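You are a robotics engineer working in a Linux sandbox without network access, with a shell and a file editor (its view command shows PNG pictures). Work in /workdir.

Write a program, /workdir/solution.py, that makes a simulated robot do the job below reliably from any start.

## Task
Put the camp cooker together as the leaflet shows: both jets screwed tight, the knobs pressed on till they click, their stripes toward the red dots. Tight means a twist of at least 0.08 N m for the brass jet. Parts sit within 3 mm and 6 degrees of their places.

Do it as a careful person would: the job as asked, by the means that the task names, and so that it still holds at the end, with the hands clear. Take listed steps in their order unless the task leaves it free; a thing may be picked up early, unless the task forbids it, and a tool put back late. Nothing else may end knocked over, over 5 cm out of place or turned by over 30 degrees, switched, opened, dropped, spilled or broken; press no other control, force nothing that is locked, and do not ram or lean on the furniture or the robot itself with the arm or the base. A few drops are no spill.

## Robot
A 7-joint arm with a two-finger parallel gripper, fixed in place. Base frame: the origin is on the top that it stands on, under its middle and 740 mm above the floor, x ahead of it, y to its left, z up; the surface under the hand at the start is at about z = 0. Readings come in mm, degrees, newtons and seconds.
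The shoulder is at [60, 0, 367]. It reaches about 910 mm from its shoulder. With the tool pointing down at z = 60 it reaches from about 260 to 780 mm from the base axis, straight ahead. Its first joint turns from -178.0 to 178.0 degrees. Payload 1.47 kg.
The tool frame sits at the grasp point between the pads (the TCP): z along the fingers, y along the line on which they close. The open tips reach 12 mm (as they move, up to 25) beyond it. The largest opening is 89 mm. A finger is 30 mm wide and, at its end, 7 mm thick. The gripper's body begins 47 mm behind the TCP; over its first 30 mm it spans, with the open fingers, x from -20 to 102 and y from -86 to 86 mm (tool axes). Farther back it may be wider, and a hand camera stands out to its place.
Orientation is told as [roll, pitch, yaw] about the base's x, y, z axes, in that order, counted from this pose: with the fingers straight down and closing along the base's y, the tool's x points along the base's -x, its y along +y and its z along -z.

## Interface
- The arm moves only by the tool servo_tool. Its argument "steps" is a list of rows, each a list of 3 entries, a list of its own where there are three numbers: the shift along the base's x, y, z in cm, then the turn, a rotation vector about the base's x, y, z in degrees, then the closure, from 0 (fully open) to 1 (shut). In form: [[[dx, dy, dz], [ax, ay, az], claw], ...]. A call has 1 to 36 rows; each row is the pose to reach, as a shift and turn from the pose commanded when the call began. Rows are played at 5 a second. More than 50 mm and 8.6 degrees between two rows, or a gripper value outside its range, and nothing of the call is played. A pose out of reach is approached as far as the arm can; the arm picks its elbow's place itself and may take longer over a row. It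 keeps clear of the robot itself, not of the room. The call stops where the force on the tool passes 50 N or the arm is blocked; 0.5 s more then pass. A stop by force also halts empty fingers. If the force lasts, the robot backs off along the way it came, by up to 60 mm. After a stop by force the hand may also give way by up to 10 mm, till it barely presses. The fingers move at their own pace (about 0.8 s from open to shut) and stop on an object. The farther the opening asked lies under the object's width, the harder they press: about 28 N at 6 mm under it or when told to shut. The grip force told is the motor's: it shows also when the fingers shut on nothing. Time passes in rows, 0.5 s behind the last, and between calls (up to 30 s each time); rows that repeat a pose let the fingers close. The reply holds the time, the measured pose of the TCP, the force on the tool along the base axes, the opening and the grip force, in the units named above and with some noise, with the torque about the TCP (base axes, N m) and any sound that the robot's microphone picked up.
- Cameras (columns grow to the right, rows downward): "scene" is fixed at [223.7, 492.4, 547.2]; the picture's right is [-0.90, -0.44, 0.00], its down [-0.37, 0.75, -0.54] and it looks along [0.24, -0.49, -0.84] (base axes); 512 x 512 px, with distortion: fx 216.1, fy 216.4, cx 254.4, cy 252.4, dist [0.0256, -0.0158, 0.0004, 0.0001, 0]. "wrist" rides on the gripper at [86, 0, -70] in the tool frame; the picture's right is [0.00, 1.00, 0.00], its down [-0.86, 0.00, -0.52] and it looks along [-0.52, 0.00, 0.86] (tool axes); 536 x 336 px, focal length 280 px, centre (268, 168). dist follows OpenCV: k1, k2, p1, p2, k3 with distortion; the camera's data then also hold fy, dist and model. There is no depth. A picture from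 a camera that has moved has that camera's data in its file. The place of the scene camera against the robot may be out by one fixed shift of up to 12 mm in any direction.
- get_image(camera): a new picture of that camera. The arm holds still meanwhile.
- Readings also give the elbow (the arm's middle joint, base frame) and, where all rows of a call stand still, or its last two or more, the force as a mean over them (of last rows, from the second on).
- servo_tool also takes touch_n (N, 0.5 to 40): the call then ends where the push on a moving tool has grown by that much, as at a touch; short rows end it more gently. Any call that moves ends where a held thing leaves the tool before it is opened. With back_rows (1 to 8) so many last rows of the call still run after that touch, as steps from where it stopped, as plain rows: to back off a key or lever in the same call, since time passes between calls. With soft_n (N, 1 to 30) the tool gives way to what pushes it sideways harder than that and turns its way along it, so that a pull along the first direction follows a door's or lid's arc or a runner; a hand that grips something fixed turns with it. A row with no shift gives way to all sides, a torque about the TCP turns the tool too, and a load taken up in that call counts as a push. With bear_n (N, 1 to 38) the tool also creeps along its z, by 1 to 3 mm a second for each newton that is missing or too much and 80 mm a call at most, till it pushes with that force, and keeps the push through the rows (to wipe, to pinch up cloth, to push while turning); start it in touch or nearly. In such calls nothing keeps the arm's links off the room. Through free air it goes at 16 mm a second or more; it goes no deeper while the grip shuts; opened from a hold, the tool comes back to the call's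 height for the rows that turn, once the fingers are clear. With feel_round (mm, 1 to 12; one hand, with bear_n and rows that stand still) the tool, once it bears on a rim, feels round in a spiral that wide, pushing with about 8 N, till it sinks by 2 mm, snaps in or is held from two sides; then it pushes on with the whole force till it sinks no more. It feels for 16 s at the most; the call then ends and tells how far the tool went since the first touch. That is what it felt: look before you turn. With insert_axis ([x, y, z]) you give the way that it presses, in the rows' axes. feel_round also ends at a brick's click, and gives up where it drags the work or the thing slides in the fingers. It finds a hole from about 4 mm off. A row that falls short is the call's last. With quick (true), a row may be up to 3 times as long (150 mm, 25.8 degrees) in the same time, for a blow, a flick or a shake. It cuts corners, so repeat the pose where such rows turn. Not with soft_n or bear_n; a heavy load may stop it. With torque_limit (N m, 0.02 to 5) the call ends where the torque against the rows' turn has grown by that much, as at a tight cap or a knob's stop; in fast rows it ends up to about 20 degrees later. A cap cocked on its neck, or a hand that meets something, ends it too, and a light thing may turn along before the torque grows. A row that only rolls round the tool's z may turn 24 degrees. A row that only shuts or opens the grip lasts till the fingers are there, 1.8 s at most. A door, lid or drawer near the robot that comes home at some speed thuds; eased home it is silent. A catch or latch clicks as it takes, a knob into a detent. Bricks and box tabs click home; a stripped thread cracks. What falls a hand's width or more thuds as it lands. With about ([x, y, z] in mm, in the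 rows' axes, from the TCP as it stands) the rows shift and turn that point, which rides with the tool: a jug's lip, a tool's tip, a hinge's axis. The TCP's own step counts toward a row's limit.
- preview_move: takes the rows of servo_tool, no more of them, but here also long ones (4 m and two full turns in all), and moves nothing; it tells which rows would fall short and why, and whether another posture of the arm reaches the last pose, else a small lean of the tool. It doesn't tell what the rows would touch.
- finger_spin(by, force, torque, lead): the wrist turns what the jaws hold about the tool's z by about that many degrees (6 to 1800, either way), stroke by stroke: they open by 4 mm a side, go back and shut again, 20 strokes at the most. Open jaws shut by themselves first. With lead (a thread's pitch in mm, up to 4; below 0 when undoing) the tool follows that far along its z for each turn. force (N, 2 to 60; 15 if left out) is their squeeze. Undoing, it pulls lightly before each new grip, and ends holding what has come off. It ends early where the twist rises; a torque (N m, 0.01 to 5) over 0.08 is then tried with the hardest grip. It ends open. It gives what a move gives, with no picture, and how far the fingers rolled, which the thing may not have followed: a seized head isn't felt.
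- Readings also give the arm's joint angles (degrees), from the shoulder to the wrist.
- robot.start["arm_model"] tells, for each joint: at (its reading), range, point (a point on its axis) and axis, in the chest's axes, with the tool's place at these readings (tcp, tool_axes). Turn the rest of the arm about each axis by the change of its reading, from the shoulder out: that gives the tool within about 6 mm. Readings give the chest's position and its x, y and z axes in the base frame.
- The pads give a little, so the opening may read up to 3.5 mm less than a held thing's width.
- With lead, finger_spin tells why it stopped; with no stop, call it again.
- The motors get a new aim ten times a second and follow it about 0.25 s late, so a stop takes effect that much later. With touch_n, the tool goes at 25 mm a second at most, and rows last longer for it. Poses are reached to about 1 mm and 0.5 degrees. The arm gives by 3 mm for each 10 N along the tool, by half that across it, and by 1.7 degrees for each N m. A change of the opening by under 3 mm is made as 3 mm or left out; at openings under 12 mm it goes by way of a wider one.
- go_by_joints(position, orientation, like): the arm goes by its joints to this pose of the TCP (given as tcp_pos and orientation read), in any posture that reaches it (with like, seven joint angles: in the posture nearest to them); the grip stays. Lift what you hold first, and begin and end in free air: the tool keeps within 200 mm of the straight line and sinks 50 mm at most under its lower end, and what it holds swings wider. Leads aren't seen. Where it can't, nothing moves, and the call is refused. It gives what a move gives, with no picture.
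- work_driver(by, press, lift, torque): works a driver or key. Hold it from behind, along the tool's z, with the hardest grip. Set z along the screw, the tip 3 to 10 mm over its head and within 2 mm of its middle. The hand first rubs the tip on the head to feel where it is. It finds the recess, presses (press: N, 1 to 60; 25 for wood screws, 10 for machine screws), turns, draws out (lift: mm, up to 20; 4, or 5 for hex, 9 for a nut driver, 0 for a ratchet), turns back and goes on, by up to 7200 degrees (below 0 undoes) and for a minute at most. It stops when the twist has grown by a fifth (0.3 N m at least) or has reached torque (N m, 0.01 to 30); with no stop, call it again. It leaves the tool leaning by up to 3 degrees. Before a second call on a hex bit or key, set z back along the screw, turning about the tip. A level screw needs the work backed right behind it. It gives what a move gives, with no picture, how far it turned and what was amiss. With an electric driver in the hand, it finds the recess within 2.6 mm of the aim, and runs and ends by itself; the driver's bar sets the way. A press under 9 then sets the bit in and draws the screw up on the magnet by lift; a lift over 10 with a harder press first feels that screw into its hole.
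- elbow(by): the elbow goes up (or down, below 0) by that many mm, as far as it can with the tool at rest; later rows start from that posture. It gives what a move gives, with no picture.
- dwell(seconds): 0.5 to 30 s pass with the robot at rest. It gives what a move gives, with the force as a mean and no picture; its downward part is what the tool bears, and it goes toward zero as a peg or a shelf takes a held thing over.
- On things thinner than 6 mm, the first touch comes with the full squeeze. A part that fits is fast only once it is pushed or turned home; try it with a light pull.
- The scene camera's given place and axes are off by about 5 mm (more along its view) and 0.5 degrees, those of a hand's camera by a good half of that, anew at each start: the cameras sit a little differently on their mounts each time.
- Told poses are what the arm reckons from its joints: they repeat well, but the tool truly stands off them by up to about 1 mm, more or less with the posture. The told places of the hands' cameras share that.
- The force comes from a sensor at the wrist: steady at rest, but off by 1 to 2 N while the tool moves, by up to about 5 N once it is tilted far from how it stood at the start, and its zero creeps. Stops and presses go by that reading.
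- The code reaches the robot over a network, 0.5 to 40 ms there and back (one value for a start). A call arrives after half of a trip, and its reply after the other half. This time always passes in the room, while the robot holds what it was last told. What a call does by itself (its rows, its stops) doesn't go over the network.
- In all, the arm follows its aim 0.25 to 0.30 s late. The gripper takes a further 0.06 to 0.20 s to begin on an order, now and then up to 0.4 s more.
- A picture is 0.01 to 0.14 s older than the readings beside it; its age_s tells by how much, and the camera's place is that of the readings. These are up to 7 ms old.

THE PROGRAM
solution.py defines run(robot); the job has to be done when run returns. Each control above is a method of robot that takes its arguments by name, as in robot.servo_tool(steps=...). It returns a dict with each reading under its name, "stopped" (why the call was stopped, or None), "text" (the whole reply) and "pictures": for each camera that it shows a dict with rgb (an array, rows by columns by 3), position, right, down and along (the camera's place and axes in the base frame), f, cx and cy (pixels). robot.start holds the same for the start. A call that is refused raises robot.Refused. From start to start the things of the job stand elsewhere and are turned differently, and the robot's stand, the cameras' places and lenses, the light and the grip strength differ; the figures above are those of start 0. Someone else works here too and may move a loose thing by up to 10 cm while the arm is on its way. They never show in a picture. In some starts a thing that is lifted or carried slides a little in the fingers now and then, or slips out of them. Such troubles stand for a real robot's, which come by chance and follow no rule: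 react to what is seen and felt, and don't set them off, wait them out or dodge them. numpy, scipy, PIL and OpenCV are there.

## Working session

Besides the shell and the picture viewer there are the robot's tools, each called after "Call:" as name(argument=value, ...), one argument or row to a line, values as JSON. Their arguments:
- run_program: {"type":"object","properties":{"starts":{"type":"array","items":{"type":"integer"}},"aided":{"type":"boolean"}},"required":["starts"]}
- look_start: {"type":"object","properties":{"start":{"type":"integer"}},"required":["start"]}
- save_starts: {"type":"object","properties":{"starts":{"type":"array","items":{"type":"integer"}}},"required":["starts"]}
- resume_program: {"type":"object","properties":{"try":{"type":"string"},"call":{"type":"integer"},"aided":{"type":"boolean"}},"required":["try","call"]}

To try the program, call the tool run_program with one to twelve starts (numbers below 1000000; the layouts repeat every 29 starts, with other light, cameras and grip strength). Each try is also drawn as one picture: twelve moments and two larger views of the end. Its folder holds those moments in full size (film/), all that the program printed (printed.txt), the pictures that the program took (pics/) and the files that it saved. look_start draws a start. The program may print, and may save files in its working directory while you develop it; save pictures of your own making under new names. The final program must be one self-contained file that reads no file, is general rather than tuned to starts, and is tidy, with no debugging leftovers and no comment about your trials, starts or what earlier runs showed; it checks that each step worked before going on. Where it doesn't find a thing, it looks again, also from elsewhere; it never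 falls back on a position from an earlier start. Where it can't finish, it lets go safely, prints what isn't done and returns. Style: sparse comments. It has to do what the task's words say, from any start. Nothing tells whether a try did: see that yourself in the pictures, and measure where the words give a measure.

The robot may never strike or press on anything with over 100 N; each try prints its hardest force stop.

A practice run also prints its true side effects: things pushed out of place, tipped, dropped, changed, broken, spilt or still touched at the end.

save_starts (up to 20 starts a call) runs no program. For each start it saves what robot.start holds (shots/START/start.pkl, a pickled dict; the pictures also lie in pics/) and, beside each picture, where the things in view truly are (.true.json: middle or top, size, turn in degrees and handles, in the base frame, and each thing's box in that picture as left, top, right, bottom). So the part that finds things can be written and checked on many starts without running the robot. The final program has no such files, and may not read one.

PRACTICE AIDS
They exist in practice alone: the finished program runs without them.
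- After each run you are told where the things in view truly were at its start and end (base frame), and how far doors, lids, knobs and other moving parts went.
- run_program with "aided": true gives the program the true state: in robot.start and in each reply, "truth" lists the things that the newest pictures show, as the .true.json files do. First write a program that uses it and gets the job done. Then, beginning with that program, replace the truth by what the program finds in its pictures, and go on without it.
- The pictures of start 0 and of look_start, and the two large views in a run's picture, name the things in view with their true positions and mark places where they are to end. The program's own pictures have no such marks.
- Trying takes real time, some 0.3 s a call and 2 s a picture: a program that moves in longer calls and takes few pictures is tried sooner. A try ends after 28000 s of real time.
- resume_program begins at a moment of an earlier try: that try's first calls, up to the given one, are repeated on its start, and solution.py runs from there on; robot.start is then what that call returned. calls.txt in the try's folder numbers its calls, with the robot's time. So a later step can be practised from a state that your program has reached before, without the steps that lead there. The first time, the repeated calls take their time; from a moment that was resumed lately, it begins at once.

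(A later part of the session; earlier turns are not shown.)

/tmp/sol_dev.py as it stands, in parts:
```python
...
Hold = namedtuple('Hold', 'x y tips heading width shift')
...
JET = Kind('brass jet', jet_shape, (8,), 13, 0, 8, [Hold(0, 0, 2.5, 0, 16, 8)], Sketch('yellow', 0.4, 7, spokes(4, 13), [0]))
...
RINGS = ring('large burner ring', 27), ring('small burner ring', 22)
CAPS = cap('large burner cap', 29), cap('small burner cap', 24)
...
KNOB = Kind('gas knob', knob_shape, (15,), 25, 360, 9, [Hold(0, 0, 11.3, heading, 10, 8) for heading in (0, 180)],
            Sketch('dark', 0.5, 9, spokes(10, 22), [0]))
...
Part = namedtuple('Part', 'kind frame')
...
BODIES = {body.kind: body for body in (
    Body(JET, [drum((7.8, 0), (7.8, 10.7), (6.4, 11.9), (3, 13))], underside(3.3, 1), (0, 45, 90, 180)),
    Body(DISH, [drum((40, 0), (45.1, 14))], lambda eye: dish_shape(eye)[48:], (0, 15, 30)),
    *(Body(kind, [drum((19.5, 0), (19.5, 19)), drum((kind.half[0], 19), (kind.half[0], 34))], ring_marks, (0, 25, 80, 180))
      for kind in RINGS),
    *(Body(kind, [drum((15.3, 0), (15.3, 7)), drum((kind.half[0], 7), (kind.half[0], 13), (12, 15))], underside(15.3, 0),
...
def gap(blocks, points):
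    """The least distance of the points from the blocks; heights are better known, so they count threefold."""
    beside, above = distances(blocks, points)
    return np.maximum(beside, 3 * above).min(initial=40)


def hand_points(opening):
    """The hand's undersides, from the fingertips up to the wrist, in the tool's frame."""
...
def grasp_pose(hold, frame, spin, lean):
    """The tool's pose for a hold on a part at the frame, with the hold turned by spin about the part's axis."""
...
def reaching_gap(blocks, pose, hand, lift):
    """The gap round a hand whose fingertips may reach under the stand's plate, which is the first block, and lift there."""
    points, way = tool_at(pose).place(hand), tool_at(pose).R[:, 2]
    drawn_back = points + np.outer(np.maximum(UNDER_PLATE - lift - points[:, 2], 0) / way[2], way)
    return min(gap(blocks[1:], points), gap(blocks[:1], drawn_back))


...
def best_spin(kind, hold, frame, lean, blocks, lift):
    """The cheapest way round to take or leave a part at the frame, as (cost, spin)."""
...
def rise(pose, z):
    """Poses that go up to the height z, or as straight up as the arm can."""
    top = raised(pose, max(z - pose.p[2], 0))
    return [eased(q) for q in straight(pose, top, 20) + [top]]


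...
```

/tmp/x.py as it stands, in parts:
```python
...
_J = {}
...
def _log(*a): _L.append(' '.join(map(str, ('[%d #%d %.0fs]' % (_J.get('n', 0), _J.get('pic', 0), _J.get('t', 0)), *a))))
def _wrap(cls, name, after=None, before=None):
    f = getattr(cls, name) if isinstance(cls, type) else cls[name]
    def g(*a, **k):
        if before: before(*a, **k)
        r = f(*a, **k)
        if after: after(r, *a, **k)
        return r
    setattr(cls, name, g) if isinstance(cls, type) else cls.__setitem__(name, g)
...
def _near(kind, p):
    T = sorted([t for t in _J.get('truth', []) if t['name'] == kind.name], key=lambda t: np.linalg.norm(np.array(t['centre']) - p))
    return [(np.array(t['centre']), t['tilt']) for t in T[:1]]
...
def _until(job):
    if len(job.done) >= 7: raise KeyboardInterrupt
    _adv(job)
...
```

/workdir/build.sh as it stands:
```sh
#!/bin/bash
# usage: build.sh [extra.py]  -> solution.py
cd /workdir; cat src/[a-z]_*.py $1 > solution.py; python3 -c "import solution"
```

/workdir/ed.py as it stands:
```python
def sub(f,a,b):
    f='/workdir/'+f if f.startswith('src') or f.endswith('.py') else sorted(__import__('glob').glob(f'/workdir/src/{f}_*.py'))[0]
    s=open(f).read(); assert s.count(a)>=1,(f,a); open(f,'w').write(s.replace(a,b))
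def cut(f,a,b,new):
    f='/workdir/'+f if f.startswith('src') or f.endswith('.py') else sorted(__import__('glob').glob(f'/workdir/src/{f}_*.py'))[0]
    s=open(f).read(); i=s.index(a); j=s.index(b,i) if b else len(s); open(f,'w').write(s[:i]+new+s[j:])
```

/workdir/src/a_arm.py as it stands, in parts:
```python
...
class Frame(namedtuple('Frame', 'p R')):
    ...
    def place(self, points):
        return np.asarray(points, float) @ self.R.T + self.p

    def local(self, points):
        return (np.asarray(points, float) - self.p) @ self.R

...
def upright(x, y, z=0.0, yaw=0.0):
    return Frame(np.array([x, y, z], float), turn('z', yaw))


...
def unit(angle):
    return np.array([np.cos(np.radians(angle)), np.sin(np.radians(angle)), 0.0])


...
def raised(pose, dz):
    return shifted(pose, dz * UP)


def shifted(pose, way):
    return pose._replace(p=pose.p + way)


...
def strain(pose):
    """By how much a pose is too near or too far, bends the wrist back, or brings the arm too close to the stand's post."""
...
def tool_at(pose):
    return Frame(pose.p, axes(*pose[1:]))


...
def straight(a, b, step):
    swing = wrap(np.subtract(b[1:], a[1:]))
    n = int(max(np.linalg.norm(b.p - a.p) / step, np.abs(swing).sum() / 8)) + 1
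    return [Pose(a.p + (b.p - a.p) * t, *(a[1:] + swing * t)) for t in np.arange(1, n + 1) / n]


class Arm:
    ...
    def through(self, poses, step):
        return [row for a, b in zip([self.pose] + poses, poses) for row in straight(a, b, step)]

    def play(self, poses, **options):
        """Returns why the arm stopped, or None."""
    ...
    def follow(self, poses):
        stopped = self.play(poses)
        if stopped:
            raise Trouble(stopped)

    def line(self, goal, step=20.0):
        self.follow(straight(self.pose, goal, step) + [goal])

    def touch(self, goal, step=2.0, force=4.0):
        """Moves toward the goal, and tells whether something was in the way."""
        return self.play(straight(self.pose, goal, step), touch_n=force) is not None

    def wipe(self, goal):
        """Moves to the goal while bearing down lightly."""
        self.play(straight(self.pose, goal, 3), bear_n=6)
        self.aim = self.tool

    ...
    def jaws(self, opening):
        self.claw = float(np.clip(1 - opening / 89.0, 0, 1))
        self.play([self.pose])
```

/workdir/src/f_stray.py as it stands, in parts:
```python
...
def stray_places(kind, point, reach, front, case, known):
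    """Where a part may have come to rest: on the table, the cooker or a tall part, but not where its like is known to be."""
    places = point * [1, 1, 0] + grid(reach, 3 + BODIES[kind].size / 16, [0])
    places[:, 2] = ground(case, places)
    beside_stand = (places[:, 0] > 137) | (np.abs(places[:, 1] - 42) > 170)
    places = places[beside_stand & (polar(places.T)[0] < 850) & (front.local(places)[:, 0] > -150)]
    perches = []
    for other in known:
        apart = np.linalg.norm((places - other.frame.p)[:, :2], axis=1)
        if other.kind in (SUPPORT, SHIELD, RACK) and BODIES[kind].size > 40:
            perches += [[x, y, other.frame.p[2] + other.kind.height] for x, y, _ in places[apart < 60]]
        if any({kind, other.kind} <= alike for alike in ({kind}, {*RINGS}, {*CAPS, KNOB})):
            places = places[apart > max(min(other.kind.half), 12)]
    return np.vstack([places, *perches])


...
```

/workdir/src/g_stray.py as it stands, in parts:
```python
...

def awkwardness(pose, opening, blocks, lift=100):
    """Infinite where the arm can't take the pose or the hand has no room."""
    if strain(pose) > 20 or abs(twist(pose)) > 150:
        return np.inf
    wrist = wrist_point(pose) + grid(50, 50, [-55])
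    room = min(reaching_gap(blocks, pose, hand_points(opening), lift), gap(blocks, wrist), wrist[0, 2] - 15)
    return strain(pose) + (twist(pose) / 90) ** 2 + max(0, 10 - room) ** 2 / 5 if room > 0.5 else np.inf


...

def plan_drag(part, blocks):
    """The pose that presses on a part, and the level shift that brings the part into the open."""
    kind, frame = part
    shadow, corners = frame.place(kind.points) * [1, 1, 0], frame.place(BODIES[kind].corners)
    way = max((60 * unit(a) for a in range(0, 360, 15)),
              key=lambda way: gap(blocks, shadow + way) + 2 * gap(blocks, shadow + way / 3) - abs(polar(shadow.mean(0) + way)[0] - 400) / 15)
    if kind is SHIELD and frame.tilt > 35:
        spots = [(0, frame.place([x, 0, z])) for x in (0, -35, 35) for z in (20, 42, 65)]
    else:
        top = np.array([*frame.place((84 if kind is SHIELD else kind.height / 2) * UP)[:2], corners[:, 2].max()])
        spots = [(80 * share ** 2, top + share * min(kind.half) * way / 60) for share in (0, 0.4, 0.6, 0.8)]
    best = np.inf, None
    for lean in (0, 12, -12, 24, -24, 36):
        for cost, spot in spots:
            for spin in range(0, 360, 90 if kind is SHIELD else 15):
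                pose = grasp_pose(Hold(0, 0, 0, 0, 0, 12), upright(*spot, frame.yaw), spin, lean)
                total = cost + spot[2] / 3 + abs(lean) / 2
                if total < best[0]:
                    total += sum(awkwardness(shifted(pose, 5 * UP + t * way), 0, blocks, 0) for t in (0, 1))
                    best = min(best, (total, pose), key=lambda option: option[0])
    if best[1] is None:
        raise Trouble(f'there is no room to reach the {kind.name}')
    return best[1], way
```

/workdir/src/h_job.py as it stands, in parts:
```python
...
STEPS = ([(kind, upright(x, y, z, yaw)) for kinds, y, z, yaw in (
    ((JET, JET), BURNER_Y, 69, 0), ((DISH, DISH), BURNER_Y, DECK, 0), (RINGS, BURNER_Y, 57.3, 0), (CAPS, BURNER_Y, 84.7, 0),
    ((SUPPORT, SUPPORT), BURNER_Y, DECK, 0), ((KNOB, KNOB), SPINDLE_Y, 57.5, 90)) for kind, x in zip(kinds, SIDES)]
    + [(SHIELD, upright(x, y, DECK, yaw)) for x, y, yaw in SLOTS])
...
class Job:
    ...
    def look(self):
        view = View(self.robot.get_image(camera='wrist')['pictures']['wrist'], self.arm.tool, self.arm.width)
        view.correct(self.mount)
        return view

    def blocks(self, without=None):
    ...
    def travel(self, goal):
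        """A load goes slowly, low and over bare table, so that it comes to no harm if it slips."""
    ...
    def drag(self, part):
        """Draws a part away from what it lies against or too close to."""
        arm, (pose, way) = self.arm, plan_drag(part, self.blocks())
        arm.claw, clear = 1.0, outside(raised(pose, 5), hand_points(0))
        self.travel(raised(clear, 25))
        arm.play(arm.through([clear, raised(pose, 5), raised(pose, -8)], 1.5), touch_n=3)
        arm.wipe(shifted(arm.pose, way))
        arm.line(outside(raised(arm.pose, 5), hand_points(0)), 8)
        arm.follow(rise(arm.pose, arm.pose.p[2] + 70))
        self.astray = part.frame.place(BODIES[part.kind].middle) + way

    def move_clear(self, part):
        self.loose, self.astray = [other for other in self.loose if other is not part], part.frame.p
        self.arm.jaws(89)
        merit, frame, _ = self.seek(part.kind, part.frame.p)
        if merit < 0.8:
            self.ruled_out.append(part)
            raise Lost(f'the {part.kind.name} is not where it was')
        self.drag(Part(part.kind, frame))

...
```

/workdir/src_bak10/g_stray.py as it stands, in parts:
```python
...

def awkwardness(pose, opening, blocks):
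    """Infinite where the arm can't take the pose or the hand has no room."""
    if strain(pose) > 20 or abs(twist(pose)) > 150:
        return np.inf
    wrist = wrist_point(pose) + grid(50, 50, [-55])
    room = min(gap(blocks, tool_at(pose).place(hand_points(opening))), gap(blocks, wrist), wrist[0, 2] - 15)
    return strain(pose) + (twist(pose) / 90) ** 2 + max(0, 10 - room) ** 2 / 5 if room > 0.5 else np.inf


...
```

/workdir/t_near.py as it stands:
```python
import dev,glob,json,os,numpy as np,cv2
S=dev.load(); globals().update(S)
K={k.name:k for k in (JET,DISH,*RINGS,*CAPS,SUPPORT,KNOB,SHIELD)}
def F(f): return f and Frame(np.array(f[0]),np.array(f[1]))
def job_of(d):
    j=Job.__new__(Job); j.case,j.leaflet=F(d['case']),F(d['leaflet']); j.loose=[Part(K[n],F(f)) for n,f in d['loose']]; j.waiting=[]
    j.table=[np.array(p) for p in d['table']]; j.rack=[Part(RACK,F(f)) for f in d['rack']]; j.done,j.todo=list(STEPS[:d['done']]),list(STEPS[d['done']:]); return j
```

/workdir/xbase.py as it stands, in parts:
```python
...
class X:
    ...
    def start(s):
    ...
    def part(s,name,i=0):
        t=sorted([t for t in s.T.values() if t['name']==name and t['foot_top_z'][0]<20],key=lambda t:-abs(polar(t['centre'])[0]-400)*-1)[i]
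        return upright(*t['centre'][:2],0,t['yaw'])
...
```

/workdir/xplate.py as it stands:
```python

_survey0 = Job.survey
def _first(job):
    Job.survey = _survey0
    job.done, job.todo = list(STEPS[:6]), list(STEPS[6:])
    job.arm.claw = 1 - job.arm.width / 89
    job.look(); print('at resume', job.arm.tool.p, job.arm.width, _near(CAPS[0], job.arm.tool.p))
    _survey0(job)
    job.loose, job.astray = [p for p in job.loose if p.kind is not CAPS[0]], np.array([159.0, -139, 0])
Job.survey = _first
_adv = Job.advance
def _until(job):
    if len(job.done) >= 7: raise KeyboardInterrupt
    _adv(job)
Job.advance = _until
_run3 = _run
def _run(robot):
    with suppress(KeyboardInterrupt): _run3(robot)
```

```bash
cd /workdir && cp src_bak10/g_stray.py src/g_stray.py && ./py <<'E'
from ed import *
sub('src/g_stray.py','def awkwardness(pose, opening, blocks):','def awkwardness(pose, opening, blocks, lift=100):')
sub('src/g_stray.py','min(gap(blocks, tool_at(pose).place(hand_points(opening))), gap','min(reaching_gap(blocks, pose, hand_points(opening), lift), gap')
sub('src/g_stray.py','def plan_drag(part, blocks):','''def plan_draw(part, blocks):
    """For a small part at the stand's plate: the pose that reaches under the plate for it, and one to draw it out to."""
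    body, best = BODIES[part.kind], (np.inf, None)
    middle = upright(*part.frame.place(body.middle)[:2])
    if body.size > 60 or gap(blocks[:1], middle.p[None]) > 30:
        return None
    for lean in (24, 30, 35, 39):
        for shift in (6, 2):
            for heading in range(0, 360, 5):
                pose = grasp_pose(Hold(0, 0, 3, 0, body.size, shift), middle, heading, lean)
                way = [shifted(pose, out * unit(heading)) for out in (0, 25, 50)]
                if gap(blocks[:1], tool_at(way[-1]).place(hand_points(body.size + 14))) > 3:
                    cost = lean / 2 - shift + sum(awkwardness(q, body.size + 14, blocks, 0) for q in way)
                    best = min(best, (cost, way[::2]), key=lambda option: option[0])
    return best[1]


def plan_drag(part, blocks):''')
cut('h','''        arm, (pose, way) = self.arm, plan_drag(part, self.blocks())''','''        arm.follow(rise(arm.pose, arm.pose.p[2] + 70))''','''        draw = plan_draw(part, self.blocks())
        if draw:
            return self.draw_out(BODIES[part.kind].size + 14, *draw)
        arm, (pose, way) = self.arm, plan_drag(part, self.blocks())
        arm.claw = 1.0
        self.travel(raised(pose, 30))
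        arm.touch(raised(pose, -8), 1.5, 3)
        arm.wipe(shifted(arm.pose, way))
''')
sub('h','''    def move_clear(self, part):''','''    def draw_out(self, opening, inner, outer):
        arm = self.arm
        arm.claw = 1 - opening / 89
        self.travel(raised(outer, 40))
        if not arm.play(arm.through([outer, inner], 3), touch_n=4):
            arm.jaws(0)
            self.astray = outer.p
        arm.touch(raised(outer, 1), 3, 15)
        arm.jaws(opening)
        arm.follow(rise(arm.pose, arm.pose.p[2] + 70))

    def move_clear(self, part):''')
sub('a','''        self.play(straight(self.pose, goal, 3), bear_n=6)''','''        self.play([self.pose] * 4 + straight(self.pose, goal, 3), bear_n=6, insert_axis=[0, 0, -1])''')
E
cat > t_draw.py <<'E'
from t_near import *
import time
j=Job.__new__(Job); j.case=upright(292,199,0,91.4); j.leaflet=None; j.waiting=[]; j.rack=[]; j.done,j.todo=list(STEPS[:6]),list(STEPS[6:])
j.loose=[Part(KNOB,upright(232,-202)),Part(KNOB,upright(215,-49)),Part(CAPS[1],upright(376,-77))]
for kind in (CAPS[0],JET,RINGS[0],KNOB):
  for p in ((132,-89),(145,-89),(125,-89),(40,-135),(40,-120),(40,-113)):
    t=time.time(); r=plan_draw(Part(kind,upright(*p)),j.blocks())
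    if r: pose=r[0]; print(kind.name,p,'head',pose.heading,'lean',pose.lean,tool_at(pose).local([*p,kind.holds[0].tips+6]).round(),'strain %.0f room %.1f'%(strain(pose),reaching_gap(j.blocks(),pose,hand_points(BODIES[kind].size+14),0)),'%.1fs'%(time.time()-t))
    else: print(kind.name,p,'none')
E
python3 t_draw.py
```

```text
large burner cap (132, -89) head 5.0 lean 39 [ 8.  0. 18.] strain 0 room 3.7 2.0s
large burner cap (145, -89) head 15.0 lean 39 [ 6.  0. 20.] strain 0 room 5.9 1.9s
large burner cap (125, -89) head 0.0 lean 35 [ 5.  0. 20.] strain 0 room 2.4 2.0s
large burner cap (40, -135) head 270.0 lean 30 [ 8.  0. 18.] strain 0 room 10.4 1.9s
large burner cap (40, -120) head 270.0 lean 39 [ 8. -0. 18.] strain 0 room 5.6 1.6s
large burner cap (40, -113) head 270.0 lean 39 [ 6.  0. 20.] strain 0 room 1.7 1.4s
brass jet (132, -89) head 355.0 lean 39 [ 9.  0. 23.] strain 0 room 7.1 2.0s
brass jet (145, -89) head 345.0 lean 35 [ 9.  0. 23.] strain 0 room 8.6 2.4s
brass jet (125, -89) head 0.0 lean 39 [ 7.  0. 25.] strain 0 room 6.7 1.7s
brass jet (40, -135) head 270.0 lean 30 [ 8.  0. 23.] strain 0 room 11.5 2.2s
brass jet (40, -120) head 270.0 lean 39 [ 9. -0. 23.] strain 0 room 5.6 1.9s
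brass jet (40, -113) head 270.0 lean 39 [ 7.  0. 25.] strain 0 room 1.7 1.5s
large burner ring (132, -89) head 5.0 lean 39 [-1.  0.  7.] strain 0 room 4.4 2.2s
large burner ring (145, -89) head 15.0 lean 39 [-4.  0.  9.] strain 0 room 6.9 2.3s
large burner ring (125, -89) head 0.0 lean 39 [-1.  0.  7.] strain 0 room 2.2 1.5s
large burner ring (40, -135) head 270.0 lean 30 [-0.  0.  5.] strain 0 room 10.8 1.4s
large burner ring (40, -120) head 270.0 lean 39 [-1.  0.  7.] strain 0 room 5.6 1.2s
large burner ring (40, -113) head 270.0 lean 39 [-4.  0.  9.] strain 0 room 1.7 1.3s
gas knob (132, -89) head 5.0 lean 39 [ 3.  0. 16.] strain 0 room 6.4 1.4s
gas knob (145, -89) head 340.0 lean 39 [ 3.  0. 16.] strain 0 room 9.2 1.7s
gas knob (125, -89) head 0.0 lean 39 [ 1.  0. 18.] strain 0 room 6.7 1.4s
gas knob (40, -135) head 270.0 lean 30 [ 4.  0. 15.] strain 0 room 11.5 1.9s
gas knob (40, -120) head 270.0 lean 39 [ 3.  0. 16.] strain 0 room 5.6 1.7s
gas knob (40, -113) head 270.0 lean 39 [ 1.  0. 18.] strain 0 room 1.7 1.4s
```

```bash
cd /workdir && ./py <<'E'
from ed import *
sub('src/f_stray.py','(places[:, 0] > 137) | (np.abs(places[:, 1] - 42) > 170)','(places[:, 0] > 130) | (np.abs(places[:, 1] - 42) > 165)')
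sub('xplate.py','if len(job.done) >= 7: raise','_J["k"] = _J.get("k", 0) + 1\n    if len(job.done) >= 7 or _J["k"] > 8: raise')
E
cat >> dbg.py <<'E'
_wrap(Job, 'draw_out', lambda r, job, o, a, b: _log('DRAG out', a.p, a.heading, a.lean))
E
cat dbg.py xplate.py > /tmp/x.py && ./build.sh /tmp/x.py
```

```text
(no output)
```

Call:
resume_program(
  try="103_start152",
  call=248,
  aided=true,
)

```text
start 152: the program ran to its end; ended at 882 s after 172 calls; force stops 0; side effects: none; picture: runs/110_start152/film.png
truly, at the start (base frame, mm): cooker case middle [295.0, 206.0, 39.0], turned 92.0 degrees; drip dish middle [123.0, 615.0, 7.0], turned -114.0 degrees; large burner ring middle [425.0, -231.0, 17.0], turned 164.0 degrees; large burner cap middle [159.0, -139.0, 8.0], turned 10.0 degrees; pan support middle [74.0, 337.0, 31.0], turned 122.0 degrees; drip dish middle [477.0, -88.0, 7.0], turned 84.0 degrees; small burner ring middle [295.0, -46.0, 17.0], turned 114.0 degrees; small burner cap middle [376.0, -77.0, 8.0], turned 41.0 degrees; pan support middle [537.0, -252.0, 31.0], turned 178.0 degrees; wind shield middle [242.0, 502.0, 49.0], turned -80.0 degrees; wind shield middle [284.0, 509.0, 49.0], turned -80.0 degrees; wind shield middle [325.0, 517.0, 49.0], turned -80.0 degrees; wind shield middle [366.0, 524.0, 49.0], turned -80.0 degrees; gas knob middle [232.0, -202.0, 13.0], turned -59.0 degrees; gas knob middle [215.0, -49.0, 13.0], turned 84.0 degrees; shield rack middle [303.0, 513.0, 13.0], turned -80.0 degrees
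truly, at the end (base frame, mm): cooker case middle [295.0, 206.0, 39.0], turned 92.0 degrees; drip dish middle [286.0, 118.0, 62.0], turned 178.0 degrees; large burner ring middle [286.0, 118.0, 74.0], turned -135.0 degrees; large burner cap middle [286.0, 119.0, 93.0], turned 34.0 degrees; pan support middle [74.0, 337.0, 31.0], turned 122.0 degrees; drip dish middle [281.0, 278.0, 62.0], turned 154.0 degrees; small burner ring middle [281.0, 278.0, 74.0], turned 176.0 degrees; small burner cap middle [376.0, -77.0, 8.0], turned 41.0 degrees; pan support middle [537.0, -252.0, 31.0], turned 178.0 degrees; wind shield middle [242.0, 502.0, 49.0], turned -80.0 degrees; wind shield middle [284.0, 509.0, 49.0], turned -80.0 degrees; wind shield middle [325.0, 517.0, 49.0], turned -80.0 degrees; wind shield middle [366.0, 524.0, 49.0], turned -80.0 degrees; brass jet middle [281.0, 278.0, 76.0], turned -39.0 degrees; gas knob middle [232.0, -202.0, 13.0], turned -59.0 degrees; gas knob middle [216.0, -49.0, 13.0], turned 84.0 degrees
at resume [ 164.6 -178.5  180.4] 88.7 [(array([132., -89.,   8.]), 0)]
[55 #15 655s] SURVEY 10 of 10 [292.1 198.7   0. ] 91.3 [ 2.5  0.7  4.7  0.2  0.1 -0.4  0.  -0.   0.4] [482. 22
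[96 #23 728s] SEEK large burner cap 1.45 [132.8 -89.3   8.9] tilt 2 [(array([132., -89.,   8.]), 0)]
[96 #23 728s] NO PLAN TROUBLE large burner cap [132.7 -89.    0. ]
[115 #27 778s] SEEK large burner cap 1.48 [132.8 -89.2   8.6] tilt 1 [(array([132., -89.,   8.]), 0)]
[115 #27 778s] DRAG
[124 #27 807s] DRAG out [137.8 -88.8  29. ] 5.0 39
[148 #31 841s] SEEK large burner cap 1.99 [182.8 -84.8   8.4] tilt 2 [(array([182., -85.,   8.]), 0)]
END 882.0 todo ['small burner cap', 'pan support', 'pan support', 'gas knob', 'gas knob', 'wind shield', 'wind shield', 'wind shield', 'wind shield']
```

```bash
cd /workdir && cat > xstash.py <<'E'

def _stash(job, kind, xy):
    arm, size = job.arm, BODIES[kind].size
    part = [p for p in job.loose if p.kind is kind][0]
    draw = plan_draw(Part(kind, upright(*xy)), job.blocks(part))
    if not draw: return print('no stash', kind.name)
    inner, outer = draw
    hold = Hold(0, 0, 3, 0, size, 6)
    cost, spin = best_spin(kind, hold, part.frame, inner.lean, job.blocks(part), 10)
    if cost > 60: return print('no take', kind.name)
    pose = grasp_pose(hold, part.frame, spin, inner.lean)
    arm.claw = 1 - (size + 14) / 89; job.travel(raised(pose, 50)); arm.touch(pose, 3); arm.jaws(0); arm.line(raised(pose, 70))
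    job.travel(raised(outer, 60)); arm.line(raised(outer, 1)); arm.touch(raised(inner, 0.5), 3); arm.jaws(size + 14); arm.line(outer); arm.follow(rise(arm.pose, 130))
    job.look(); print('stashed', kind.name, _near(kind, inner.p))
_survey0 = Job.survey
def _first(job):
    Job.survey = _survey0; _survey0(job)
    for kind, xy in zip((JET, RINGS[0]) if int(job.robot.start['tcp_pos'][0]) % 2 else (KNOB, CAPS[1]), ((30, -127), (110, -126))): _stash(job, kind, xy)
Job.survey = _first
E
(cat dbg.py verdict.py xstash.py; echo "_J['lines']=24") > /tmp/x.py && ./build.sh /tmp/x.py
```

```text
(no output)
```

Call:
run_program(
  starts=[81,82,83],
  aided=true,
)

```text
start 81: the program ran to its end; ended at 1325 s after 662 calls; force stops 0; side effects: none; picture: runs/111_start81/film.png
truly, at the start (base frame, mm): cooker case middle [317.0, 93.0, 39.0], turned -89.0 degrees; drip dish middle [152.0, 572.0, 7.0], turned -15.0 degrees; large burner ring middle [383.0, -308.0, 17.0], turned 139.0 degrees; large burner cap middle [184.0, -275.0, 8.0], turned 80.0 degrees; pan support middle [116.0, 354.0, 31.0], turned 163.0 degrees; drip dish middle [502.0, -185.0, 7.0], turned 151.0 degrees; small burner ring middle [374.0, -132.0, 17.0], turned 1.0 degrees; small burner cap middle [264.0, -403.0, 8.0], turned 89.0 degrees; pan support middle [546.0, -346.0, 31.0], turned -12.0 degrees; wind shield middle [250.0, 424.0, 49.0], turned -124.0 degrees; wind shield middle [285.0, 401.0, 49.0], turned -124.0 degrees; wind shield middle [320.0, 377.0, 49.0], turned -124.0 degrees; wind shield middle [355.0, 354.0, 49.0], turned -124.0 degrees; brass jet middle [21.0, -204.0, 7.0], turned -170.0 degrees; gas knob middle [291.0, -205.0, 13.0], turned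 35.0 degrees; brass jet middle [261.0, -115.0, 7.0], turned -165.0 degrees
truly, at the end (base frame, mm): cooker case middle [316.0, 93.0, 39.0], turned -89.0 degrees; drip dish middle [330.0, 21.0, 62.0], turned -105.0 degrees; large burner ring middle [326.0, 180.0, 74.0], turned -161.0 degrees; large burner cap middle [326.0, 180.0, 93.0], turned -179.0 degrees; pan support middle [326.0, 181.0, 86.0], turned 91.0 degrees; drip dish middle [326.0, 180.0, 62.0], turned -167.0 degrees; small burner cap middle [330.0, 20.0, 93.0], turned 151.0 degrees; pan support middle [330.0, 21.0, 86.0], turned 1.0 degrees; wind shield middle [410.0, 177.0, 98.0], turned -89.0 degrees; wind shield middle [328.0, -59.0, 98.0], turned -179.0 degrees; wind shield middle [413.0, 26.0, 98.0], turned -89.0 degrees; wind shield middle [321.0, 262.0, 98.0], turned -179.0 degrees; gas knob middle [232.0, 178.0, 70.0], turned -89.0 degrees; gas knob middle [236.0, 18.0, 70.0], turned -89.0 degrees; cooker leaflet middle [553.0, 225.0, 133.0], turned -89.0 degrees
stashed brass jet [(array([  71., -209.,    7.]), 0)]
stashed large burner ring [(array([ 110., -127.,   17.]), 0)]
Trying again: the large burner ring is not where it was
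tilts [3, 0, 2, 2]
VERDICT 11 gas knob [-159.9    0.1    0. ] tilt 0 yaw -0
[53 #14 70s] SURVEY 16 of 16 [319.4 100.1   0. ] -88.6 [-2.7 -4.2  5.6  0.  -0.1  0.4 -0.  -0.1 -0.3] [454. 22
[126 #19 318s] BRASS JET [  19.7 -205. ] cost 9 lean 3 detour r208 b-101 t1 r359 b-52 t0
[137 #20 332s] BRASS JET [  70.5 -208.6] cost 9 lean 3 detour r208 b-87 t-2 r359 b-52 t0
[238 #34 584s] TROUBLE the large burner ring is not where it was
[271 #44 617s] SURVEY 12 of 12 [318.5 100.1  -0. ] -88.6 [-2.7 -4.2  5.6  0.  -0.1  0.4 -0.  -0.1 -0.3] [456. 
[271 #44 617s] NO PLAN TROUBLE large burner ring [ 109.9 -127.    -0. ]
[293 #48 677s] SEEK large burner ring 1.38 [ 110.  -124.6   18.3] tilt 6 [(array([ 110., -127.,   17.]), 0)]
[293 #48 677s] DRAG
[302 #48 709s] DRAG out [ 110.  -130.1   29.6] 270.0 39
[325 #52 744s] SEEK large burner ring 1.85 [ 109.8 -176.7   17.4] tilt 0 [(array([ 110., -177.,   17.]), 0)]
[485 #79 995s] GAS KNOB [518.1 -38.4] cost 17 lean 6 detour r459 b-4 t-94 r450 b-19 t-90
END 1325.2 todo []

start 82: the program ran to its end; ended at 1757 s after 894 calls; force stops 0; side effects: none; picture: runs/111_start82/film.png
truly, at the start (base frame, mm): cooker case middle [175.0, 301.0, 39.0], turned -43.0 degrees; drip dish middle [-253.0, 417.0, 7.0], turned -132.0 degrees; large burner ring middle [597.0, 333.0, 17.0], turned -40.0 degrees; large burner cap middle [429.0, -17.0, 8.0], turned 39.0 degrees; pan support middle [-122.0, 473.0, 31.0], turned 18.0 degrees; drip dish middle [403.0, 156.0, 7.0], turned 27.0 degrees; small burner ring middle [574.0, 21.0, 17.0], turned -39.0 degrees; small burner cap middle [431.0, -155.0, 8.0], turned 76.0 degrees; pan support middle [514.0, 275.0, 31.0], turned 27.0 degrees; wind shield middle [-7.0, 577.0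, 49.0], turned -19.0 degrees; wind shield middle [7.0, 617.0, 49.0], turned -19.0 degrees; wind shield middle [21.0, 656.0, 49.0], turned -19.0 degrees; wind shield middle [34.0, 696.0, 49.0], turned -19.0 degrees; gas knob middle [356.0, 61.0, 13.0], turned -91.0 degrees; brass jet middle [266.0, 19.0, 7.0], turned 137.0 degrees; gas knob middle [597.0, 201.0, 13.0], turned -18.0 degrees
truly, at the end (base frame, mm): cooker case middle [175.0, 301.0, 39.0], turned -43.0 degrees; drip dish middle [236.0, 259.0, 62.0], turned 148.0 degrees; large burner ring middle [120.0, 369.0, 74.0], turned -15.0 degrees; large burner cap middle [120.0, 370.0, 93.0], turned 126.0 degrees; pan support middle [120.0, 369.0, 86.0], turned -43.0 degrees; drip dish middle [120.0, 369.0, 62.0], turned 68.0 degrees; small burner ring middle [237.0, 259.0, 74.0], turned 6.0 degrees; small burner cap middle [236.0, 260.0, 93.0], turned 156.0 degrees; pan support middle [236.0, 260.0, 86.0], turned 137.0 degrees; wind shield middle [59.0, 420.0, 98.0], turned -133.0 degrees; wind shield middle [178.0, 426.0, 98.0], turned -43.0 degrees; wind shield middle [289.0, 322.0, 98.0], turned -43.0 degrees; wind shield middle [291.0, 203.0, 98.0], turned -133.0 degrees; gas knob middle [172.0, 191.0, 70.0], turned -43.0 degrees; gas knob middle [56.0, 301.0, 70.0], turned -43.0 degrees; cooker leaflet middle [348.0, 519.0, 133.0], turned -49.0 degrees
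ft the tool; the commanded pose is now the measured one
Trying again: stopped in row 9: the held thing left the tool; the commanded pose is now the measured one
Trying again: stopped in row 5: the held thing left the tool; the commanded pose is now the measured one
Trying again: the gas knob is not where it was
tilts [0, 0, 0, 2]
VERDICT all right
[84 #24 97s] SURVEY 16 of 16 [172.2 308.3   0. ] -43.1 [ 2.  -0.4 -1.3 -0.  -0.2  0.1  0.   0.   0. ] [274.9 4
[94 #24 136s] TROUBLE stopped in row 7: the held thing left the tool; the commanded pose is now the measured o
[153 #27 308s] BRASS JET [265.9  19.1] cost 10 lean 6 detour r205 b5 t1 r298 b-20 t0
[256 #42 563s] TROUBLE stopped in row 7: the held thing left the tool; the commanded pose is now the measured 
[282 #50 616s] SEEK large burner ring 1.89 [662.6 214.2  17.3] tilt 179 []
[282 #50 616s] REGRIP cost 39 [662.3 213.4  27.8] tw -135 35 -> -50.0 0
[311 #54 686s] SEEK large burner ring 1.70 [489.  126.9  23.2] tilt 70 [(array([490., 127.,  25.]), 67)]
[311 #54 686s] REGRIP cost 2 [502.9 131.2  41.5] tw 2 25 -> -45.46132720616781 0
[335 #58 746s] SEEK large burner ring 2.00 [474.9 119.6  18.2] tilt 2 [(array([474., 119.,  17.]), 0)]
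[389 #68 835s] TROUBLE stopped in row 9: the held thing left the tool; the commanded pose is now the measured 
[406 #72 862s] SEEK large burner cap 1.98 [424.   39.6   8.3] tilt 1 [(array([424.,  39.,   8.]), 0)]
[418 #74 884s] TROUBLE stopped in row 9: the held thing left the tool; the commanded pose is now the measured 
[453 #82 941s] SEEK large burner cap 1.97 [411.8  73.9   8.4] tilt 0 [(array([411.,  74.,   8.]), 0)]
[510 #92 1027s] TROUBLE stopped in row 5: the held thing left the tool; the commanded pose is now the measured
[524 #96 1053s] SEEK pan support 1.68 [-102.2  471.7   31.2] tilt 0 [(array([-102.,  472.,   31.]), 0)]
[568 #105 1125s] TROUBLE the gas knob is not where it was
[601 #115 1158s] SURVEY 5 of 6 [172.1 307.8  -0.1] -43.3 [ 2.  -0.4 -1.3 -0.  -0.2  0.1  0.   0.   0. ] [276.4
[681 #132 1306s] SEEK gas knob 1.66 [ 294.5 -125.3   11.7] tilt 125 [(array([ 294., -125.,   11.]), 125)]
[681 #132 1306s] REGRIP cost 27 [ 294.1 -123.5   30.3] tw 131 15 -> -50.0 -0
[725 #136 1397s] SEEK gas knob 1.75 [ 434.2 -142.8   11.2] tilt 127 [(array([ 434., -143.,   11.]), 125)]
[725 #136 1397s] REGRIP cost 23 [ 437.7 -143.4   30.7] tw 12 35 -> -50.0 -1
[753 #140 1470s] SEEK gas knob 1.91 [ 431.4 -132.6   13.3] tilt 0 [(array([ 431., -133.,   13.]), 0)]
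END 1756.6 todo []

start 83: the program ran to its end; ended at 1434 s after 695 calls; force stops 0; side effects: none; picture: runs/111_start83/film.png
truly, at the start (base frame, mm): cooker case middle [297.0, 61.0, 39.0], turned -84.0 degrees; drip dish middle [200.0, 557.0, 7.0], turned -117.0 degrees; large burner ring middle [375.0, -387.0, 17.0], turned 83.0 degrees; large burner cap middle [74.0, -204.0, 8.0], turned -159.0 degrees; pan support middle [195.0, 373.0, 31.0], turned -34.0 degrees; drip dish middle [552.0, -217.0, 7.0], turned -13.0 degrees; small burner ring middle [367.0, -176.0, 17.0], turned -118.0 degrees; small burner cap middle [209.0, -290.0, 8.0], turned 19.0 degrees; pan support middle [547.0, -354.0, 31.0], turned 171.0 degrees; wind shield middle [383.0, 417.0, 49.0], turned -65.0 degrees; wind shield middle [421.0, 436.0, 49.0], turned -65.0 degrees; wind shield middle [459.0, 454.0, 49.0], turned -65.0 degrees; wind shield middle [497.0, 472.0, 49.0], turned -65.0 degrees; brass jet middle [460.0, -41.0, 7.0], turned 132.0 degrees; gas knob middle [220.0, -174.0, 13.0], turned 7.0 degrees; brass jet middle [428.0, -169.0, 7.0], turned 152.0 degrees
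truly, at the end (base frame, mm): cooker case middle [296.0, 61.0, 39.0], turned -84.0 degrees; drip dish middle [300.0, 148.0, 62.0], turned -170.0 degrees; large burner ring middle [299.0, 149.0, 74.0], turned 175.0 degrees; large burner cap middle [300.0, 149.0, 93.0], turned -33.0 degrees; pan support middle [299.0, 149.0, 86.0], turned -84.0 degrees; drip dish middle [316.0, -11.0, 62.0], turned 15.0 degrees; small burner ring middle [316.0, -11.0, 74.0], turned -92.0 degrees; small burner cap middle [316.0, -11.0, 93.0], turned 76.0 degrees; pan support middle [316.0, -11.0, 86.0], turned -174.0 degrees; wind shield middle [287.0, 227.0, 98.0], turned -174.0 degrees; wind shield middle [381.0, 153.0, 98.0], turned -84.0 degrees; wind shield middle [397.0, 1.0, 98.0], turned 96.0 degrees; wind shield middle [320.0, -89.0, 98.0], turned -174.0 degrees; gas knob middle [222.0, -20.0, 70.0], turned -84.0 degrees; gas knob middle [206.0, 139.0, 70.0], turned -84.0 degrees; cooker leaflet middle [628.0, 119.0, 133.0], turned -87.0 degrees
stashed brass jet [(array([  30., -129.,    7.]), 0)]
stashed large burner ring [(array([ 111., -129.,   17.]), 0)]
Trying again: the brass jet is not where it was
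tilts [0, 0, 0, 3]
VERDICT all right
[55 #14 67s] SURVEY 16 of 16 [299.1  68.3   0. ] -84.0 [ 2.4 -2.4  2.4  0.3  0.1  0.3 -0.  -0.  -0. ] [528. 11
[124 #20 313s] TROUBLE the brass jet is not where it was
[157 #30 350s] SURVEY 15 of 15 [299.2  68.4   0. ] -84.0 [ 2.4 -2.4  2.4  0.3  0.1  0.3 -0.  -0.  -0. ] [530. 
[157 #30 350s] NO PLAN TROUBLE brass jet [  29.1 -128.5    0. ]
[181 #34 411s] SEEK brass jet 1.73 [  29.2 -129.2    7.6] tilt 2 [(array([  30., -129.,    7.]), 0)]
[181 #34 411s] DRAG
[193 #34 444s] DRAG out [  28.7 -135.1   32.1] 265.0 35
[215 #38 478s] SEEK brass jet 1.92 [  24.4 -178.9    6.3] tilt 1 [(array([  25., -179.,    7.]), 0)]
[215 #38 478s] BRASS JET [  24.4 -179. ] cost 16 lean 18 detour r181 b-101 t41 r388 b-48 t0
[306 #51 720s] NO PLAN TROUBLE large burner ring [ 111.2 -128.8   -0. ]
[328 #55 776s] SEEK large burner ring 1.48 [ 110.7 -127.6   17.9] tilt 4 [(array([ 111., -129.,   17.]), 0)]
[328 #55 776s] DRAG
[338 #55 811s] DRAG out [ 115.6 -133.4   29.7] 310.0 35
[345 #56 824s] DRAG? no, untangle False [-27. -65. -64. 172. -51.  65. -75.] [ 141. -192.  180.]
[359 #59 843s] SEEK large burner ring 1.84 [ 143.6 -167.1   18.2] tilt 0 [(array([ 143., -167.,   17.]), 0)]
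[511 #86 1093s] GAS KNOB [ 219.8 -174. ] cost 14 lean 0 detour r236 b-47 t-10 r360 b-48 t-60
END 1434.4 todo []
```

```bash
cd /workdir; rm -rf src_bak11; cp -r src src_bak11; cat drill2.py; for d in runs/097_*; do echo "== $d"; tail -c 300 $d/solution.py | tail -3; grep -a "TROUBLE\|SEEK\|DRAG\|EDGES\|LEANS\|FORCE" $d/log.txt | cut -c1-120 | head -16; done
```

```text
# drill: the first carry of each listed step is dropped somewhere on its way by opening the fingers
import random as _rd
_DROP = {}
_travel = Job.travel
def _drop(job, goal):
    k = len(job.done)
    if not job.load or k not in _DROP or goal.p[2] < 70: return _travel(job, goal)
    rng = _rd.Random(int(job.case.p[0]) + k); lo, hi, *to = _DROP.pop(k)
    if to: goal = Pose(np.array(to[:3], float), polar(to)[1] + to[3], 0.0)
    arm, glide = job.arm, job.arm.glide
    def part_way(way, step):
        n = max(2, int(len(way) * rng.uniform(lo, hi))); glide(way[:max(n - 3, 1)], step)
        rows = [r for a, b in zip([arm.pose] + way[max(n - 3, 1):n + 1], way[max(n - 3, 1):n + 1]) for r in straight(a, b, step)][:6] or [arm.pose]
        claw = max(1 - (arm.width + (30 if job.load.kind is SHIELD else 12)) / 89, 0)
        steps = [[((tool_at(q).p - arm.aim.p) / 10).tolist(), Rotation.from_matrix(tool_at(q).R @ arm.aim.R.T).as_rotvec(degrees=True).tolist(),
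                  1.0 if i < len(rows) - 3 else claw] for i, q in enumerate(rows)]
        arm.read(arm.robot.servo_tool(steps=steps)); arm.aim = arm.tool; arm.play([arm.pose] * 3); job.load = job.load._replace(width=200)
        raise Trouble('drill drop %s %.2f at %s' % (job.load.kind.name, n / len(way), arm.tool.place(job.load.held.p)))
    arm.glide = part_way
    try: _travel(job, goal)
    finally: del arm.glide
Job.travel = _drop
_adv = Job.advance
def _capped(job):
    _J['tries'] = _J.get('tries', 0) + 1 if _J.get('left') == len(job.todo) else 0; _J['left'] = len(job.todo)
    if _J['tries'] > 9 or len(job.done) >= _J.get('until', 99): job.todo.clear(); return
    _adv(job)
Job.advance = _capped
_TOPPLE = {}
_travel2 = Job.travel
def _topple(job, goal):
    k = len(job.done)
    if not job.load or k not in _TOPPLE: return _travel2(job, goal)
    roll, z = _TOPPLE.pop(k); arm = job.arm
    spot = free_spots(job.table, job.blocks())[0][1]
    over = Pose(spot + 130 * UP, polar(spot)[1], 0.0); _travel(job, over)
    arm.line(over._replace(roll=roll)); arm.line(Pose(spot + z * UP, over.heading, 0.0, roll))
    at = arm.tool.place(job.load.held.p); arm.jaws(arm.width + 25); arm.line(raised(arm.pose, 60)); arm.line(over)
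    job.astray, job.load = at, None
    raise Trouble('drill topple at %s' % at)
Job.travel = _topple
_SLIDE = {}
_grip = Job.grip
def _slid(job, plan):
    _grip(job, plan); k = len(job.done)
    if k in _SLIDE:
        s, arm = _SLIDE.pop(k), job.arm; top = arm.pose
        arm.line(raised(top, -26), 6); arm.jaws(16); arm.line(raised(top, s - 26), 6); arm.jaws(0); arm.play([arm.pose]); _log('LEANS slid', s, arm.width)
        arm.line(raised(top, max(0, s - 26)), 6)
Job.grip = _slid
_cl = Job.check_load
def _cl2(job, view):
    before = job.load.held; _cl(job, view); _log('LEANS check', (job.load.held.p - before.p), job.arm.width)
Job.check_load = _cl2
_ASKEW = set()
_cl3 = Job.check_load
def _cl4(job, view):
    if len(job.done) in _ASKEW: _ASKEW.remove(len(job.done)); raise Trouble('drill askew')
    _cl3(job, view)
Job.check_load = _cl4
_SLUMP = set()
_lean = Job.lean_on_wall
def _slump(job):
    if len(job.done) not in _SLUMP: return _lean(job)
    _SLUMP.remove(len(job.done)); _J['tries'] = 0
    arm, out = job.arm, job.case.R[:, 0]
    pose = Pose(job.case.place([WALL + 57, WALL_Y, 9.0]), job.case.yaw + 90, 0.0, 42.0); pose = pose._replace(p=tool_at(pose).place([0, -42.5, -12.5]))
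    job.travel(shifted(pose, 25 * UP + 20 * out)); arm.touch(pose, 2, 2)
    job.load, job.astray = None, job.case.place([WALL + 15, WALL_Y, 0])
    arm.jaws(89); arm.line(shifted(arm.pose, 25 * out + 20 * UP), 3); arm.line(Pose(arm.pose.p + 110 * UP, pose.heading, 0.0))
Job.lean_on_wall = _slump
== runs/097_start49
    print('tilts', [t['tilt'] for t in {tuple(t['centre']): t for t in T if t['name'] == SHIELD.name}.values()])
    print('VERDICT', '; '.join(out) or 'all right')
_DROP={12:(.1,1),14:(.1,1)}; _J['lines']=0
[71 #17 128s] LEANS check [0.  0.2 0. ] 15.1
[102 #20 275s] LEANS check [ 0.  -0.1 -0. ] 15.9
[132 #23 423s] LEANS check [ 0.   0.7 -0. ] 5.1
[153 #27 453s] LEANS check [ 0.  1. -0.] 5.1
[178 #31 493s] LEANS check [0.  0.1 0. ] 53.2
[198 #35 522s] LEANS check [ 0.   0.1 -0. ] 44.0
[227 #39 567s] LEANS check [-0.  -0.5 -0. ] 58.1
[250 #43 597s] LEANS check [ 0.   0.3 -0. ] 47.5
[272 #47 629s] LEANS check [ 0.  -0.2  0. ] 36.7
[292 #51 660s] LEANS check [ 0.  -0.4  1.6] 36.7
[309 #55 690s] LEANS check [-0.   0.3 -0. ] 10.0
[330 #58 723s] LEANS check [-0. -0.  0.] 10.0
[353 #60 759s] TROUBLE drill drop wind shield 0.32 at [349.7 441.3 141.3]
[367 #64 784s] SEEK wind shield 0.00
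[398 #74 846s] TROUBLE no wind shield was found
[412 #78 900s] SEEK wind shield 0.00
== runs/097_start50
    print('tilts', [t['tilt'] for t in {tuple(t['centre']): t for t in T if t['name'] == SHIELD.name}.values()])
    print('VERDICT', '; '.join(out) or 'all right')
_DROP={12:(.1,1),14:(.1,1)}; _J['lines']=0
[69 #17 130s] LEANS check [-0.  -0.2 -0. ] 16.0
[115 #20 289s] LEANS check [ 0.  -0.1  0. ] 15.6
[151 #23 438s] LEANS check [0.  0.5 0. ] 5.2
[172 #27 469s] LEANS check [-0.  -0.8  0. ] 5.2
[189 #31 502s] LEANS check [ 0.  -0.5  0. ] 53.2
[210 #35 534s] LEANS check [-0.  -0.3  0. ] 44.0
[232 #39 573s] LEANS check [ 0.  -0.6  0. ] 57.6
[255 #43 604s] LEANS check [-0.  -0.6 -0. ] 47.6
[278 #47 637s] LEANS check [0. 0. 0.] 36.4
[301 #51 672s] LEANS check [-0.   0.1 -0. ] 36.4
[327 #55 717s] LEANS check [0. 0. 0.] 10.0
[348 #58 749s] LEANS check [0. 0. 0.] 10.0
[374 #60 791s] TROUBLE drill drop wind shield 0.67 at [264.5 207.1 141.1]
[397 #64 825s] SEEK wind shield 1.63 [251.5 221.9  27. ] tilt 63 [(array([251., 224.,  24.]), 57)]
[401 #65 862s] TROUBLE the shields are not where they were
[446 #78 934s] LEANS check [ 0. -0. -0.] 2.0
== runs/097_start51
    print('tilts', [t['tilt'] for t in {tuple(t['centre']): t for t in T if t['name'] == SHIELD.name}.values()])
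    print('VERDICT', '; '.join(out) or 'all right')
_DROP={12:(.1,1),14:(.1,1)}; _J['lines']=0
[81 #17 142s] LEANS check [ 0.   0.1 -0. ] 15.6
[117 #20 294s] LEANS check [ 0.  0. -0.] 15.6
[158 #23 455s] LEANS check [-0.   1.3  0. ] 5.1
[179 #27 485s] LEANS check [0.  0.4 0. ] 5.1
[204 #31 526s] LEANS check [-0.  -0.4 -0. ] 54.0
[223 #34 553s] TROUBLE stopped in row 5: the held thing left the tool; the commanded pose is now the measured one
[254 #42 607s] SEEK small burner ring 1.78 [ 269.8 -341.5   16.4] tilt 179 [(array([ 269., -342.,   17.]), 180)]
[278 #46 667s] SEEK small burner ring 1.69 [ 264.5 -413.6   21.1] tilt 89 [(array([ 264., -413.,   21.]), 90)]
[303 #50 730s] SEEK small burner ring 2.00 [ 263.6 -417.1   16.9] tilt 0 [(array([ 263., -417.,   17.]), 0)]
[320 #53 764s] LEANS check [ 0.   0.4 -0. ] 44.1
[347 #57 807s] LEANS check [-0.  -0.5  0. ] 58.0
[368 #61 837s] LEANS check [ 0.   0.2 -0. ] 47.7
[389 #65 871s] LEANS check [ 0.  -0.2  1.4] 36.9
[412 #69 906s] LEANS check [ 0.  -0.3  1.3] 36.9
[430 #73 940s] LEANS check [-0.   0.1  0. ] 10.1
[472 #78 1009s] LEANS check [-0.  -0.1  0. ] 10.1
== runs/097_start53
    print('tilts', [t['tilt'] for t in {tuple(t['centre']): t for t in T if t['name'] == SHIELD.name}.values()])
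    print('VERDICT', '; '.join(out) or 'all right')
_DROP={12:(.1,1),14:(.1,1)}; _J['lines']=0
[109 #27 158s] LEANS check [ 0.  -0.4 -0. ] 15.1
[178 #32 342s] LEANS check [ 0.  -0.2  0. ] 16.0
[209 #35 489s] LEANS check [0.  1.1 0. ] 4.9
[234 #39 525s] LEANS check [ 0.  -1.4 -0. ] 4.9
[254 #43 562s] LEANS check [-0.  -0.1  0. ] 52.7
[277 #47 598s] LEANS check [-0.  -0.3 -0. ] 43.6
[300 #51 634s] LEANS check [ 0.  -0.2 -0. ] 57.6
[326 #55 672s] LEANS check [-0.  -0.   6.5] 47.2
[347 #59 700s] LEANS check [ 0.  -0.2 -0. ] 36.7
[365 #63 731s] LEANS check [0.  0.  1.1] 36.7
[386 #67 769s] LEANS check [ 0.  -0.5  0. ] 10.1
[404 #70 801s] LEANS check [-0.  -0.2 -0. ] 10.1
[424 #72 835s] TROUBLE drill drop wind shield 0.33 at [ 39.7 631.7 141.2]
[452 #80 911s] SEEK wind shield 1.87 [ 83.1 722.9  15.8] tilt 110 [(array([ 83., 723.,  17.]), 111)]
[466 #83 958s] LEANS check [-0.  0. -0.] 2.0
[489 #87 1006s] LEANS check [-0.  -0.2  1.3] 2.0
== runs/097_start55
    print('tilts', [t['tilt'] for t in {tuple(t['centre']): t for t in T if t['name'] == SHIELD.name}.values()])
    print('VERDICT', '; '.join(out) or 'all right')
_DROP={12:(.1,1),14:(.1,1)}; _J['lines']=0
[66 #17 122s] LEANS check [ 0.   0.2 -0. ] 15.1
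[93 #20 265s] LEANS check [0.  0.1 0. ] 15.5
[125 #23 415s] LEANS check [ 0.   0.6 -0. ] 5.0
[146 #27 448s] LEANS check [0.  0.9 0. ] 5.0
[163 #31 483s] LEANS check [ 0.  -0.3  0. ] 53.6
[184 #35 514s] LEANS check [ 0.   0.3 -0. ] 43.6
[207 #39 550s] LEANS check [0.  0.1 0. ] 57.2
[228 #43 580s] LEANS check [ 0.   0.2 -0. ] 47.5
[251 #47 613s] LEANS check [ 0.  -0.2  5. ] 36.7
[273 #51 649s] LEANS check [0.  0.2 0. ] 36.7
[293 #55 679s] LEANS check [0. 0. 0.] 10.1
[353 #69 785s] SEEK gas knob 1.92 [ 205.  -422.6   12.7] tilt 1 [(array([ 205., -423.,   13.]), 0)]
[369 #72 832s] LEANS check [ 0.  -0.3 -0. ] 10.1
[394 #74 874s] TROUBLE drill drop wind shield 0.72 at [302.7 253.1 123. ]
[423 #82 953s] SEEK wind shield 2.12 [287.3 318.3   1.7] tilt 87 [(array([287., 319.,   2.]), 89)]
[437 #85 1005s] LEANS check [ 0.  -0.   1.1] 2.2
```

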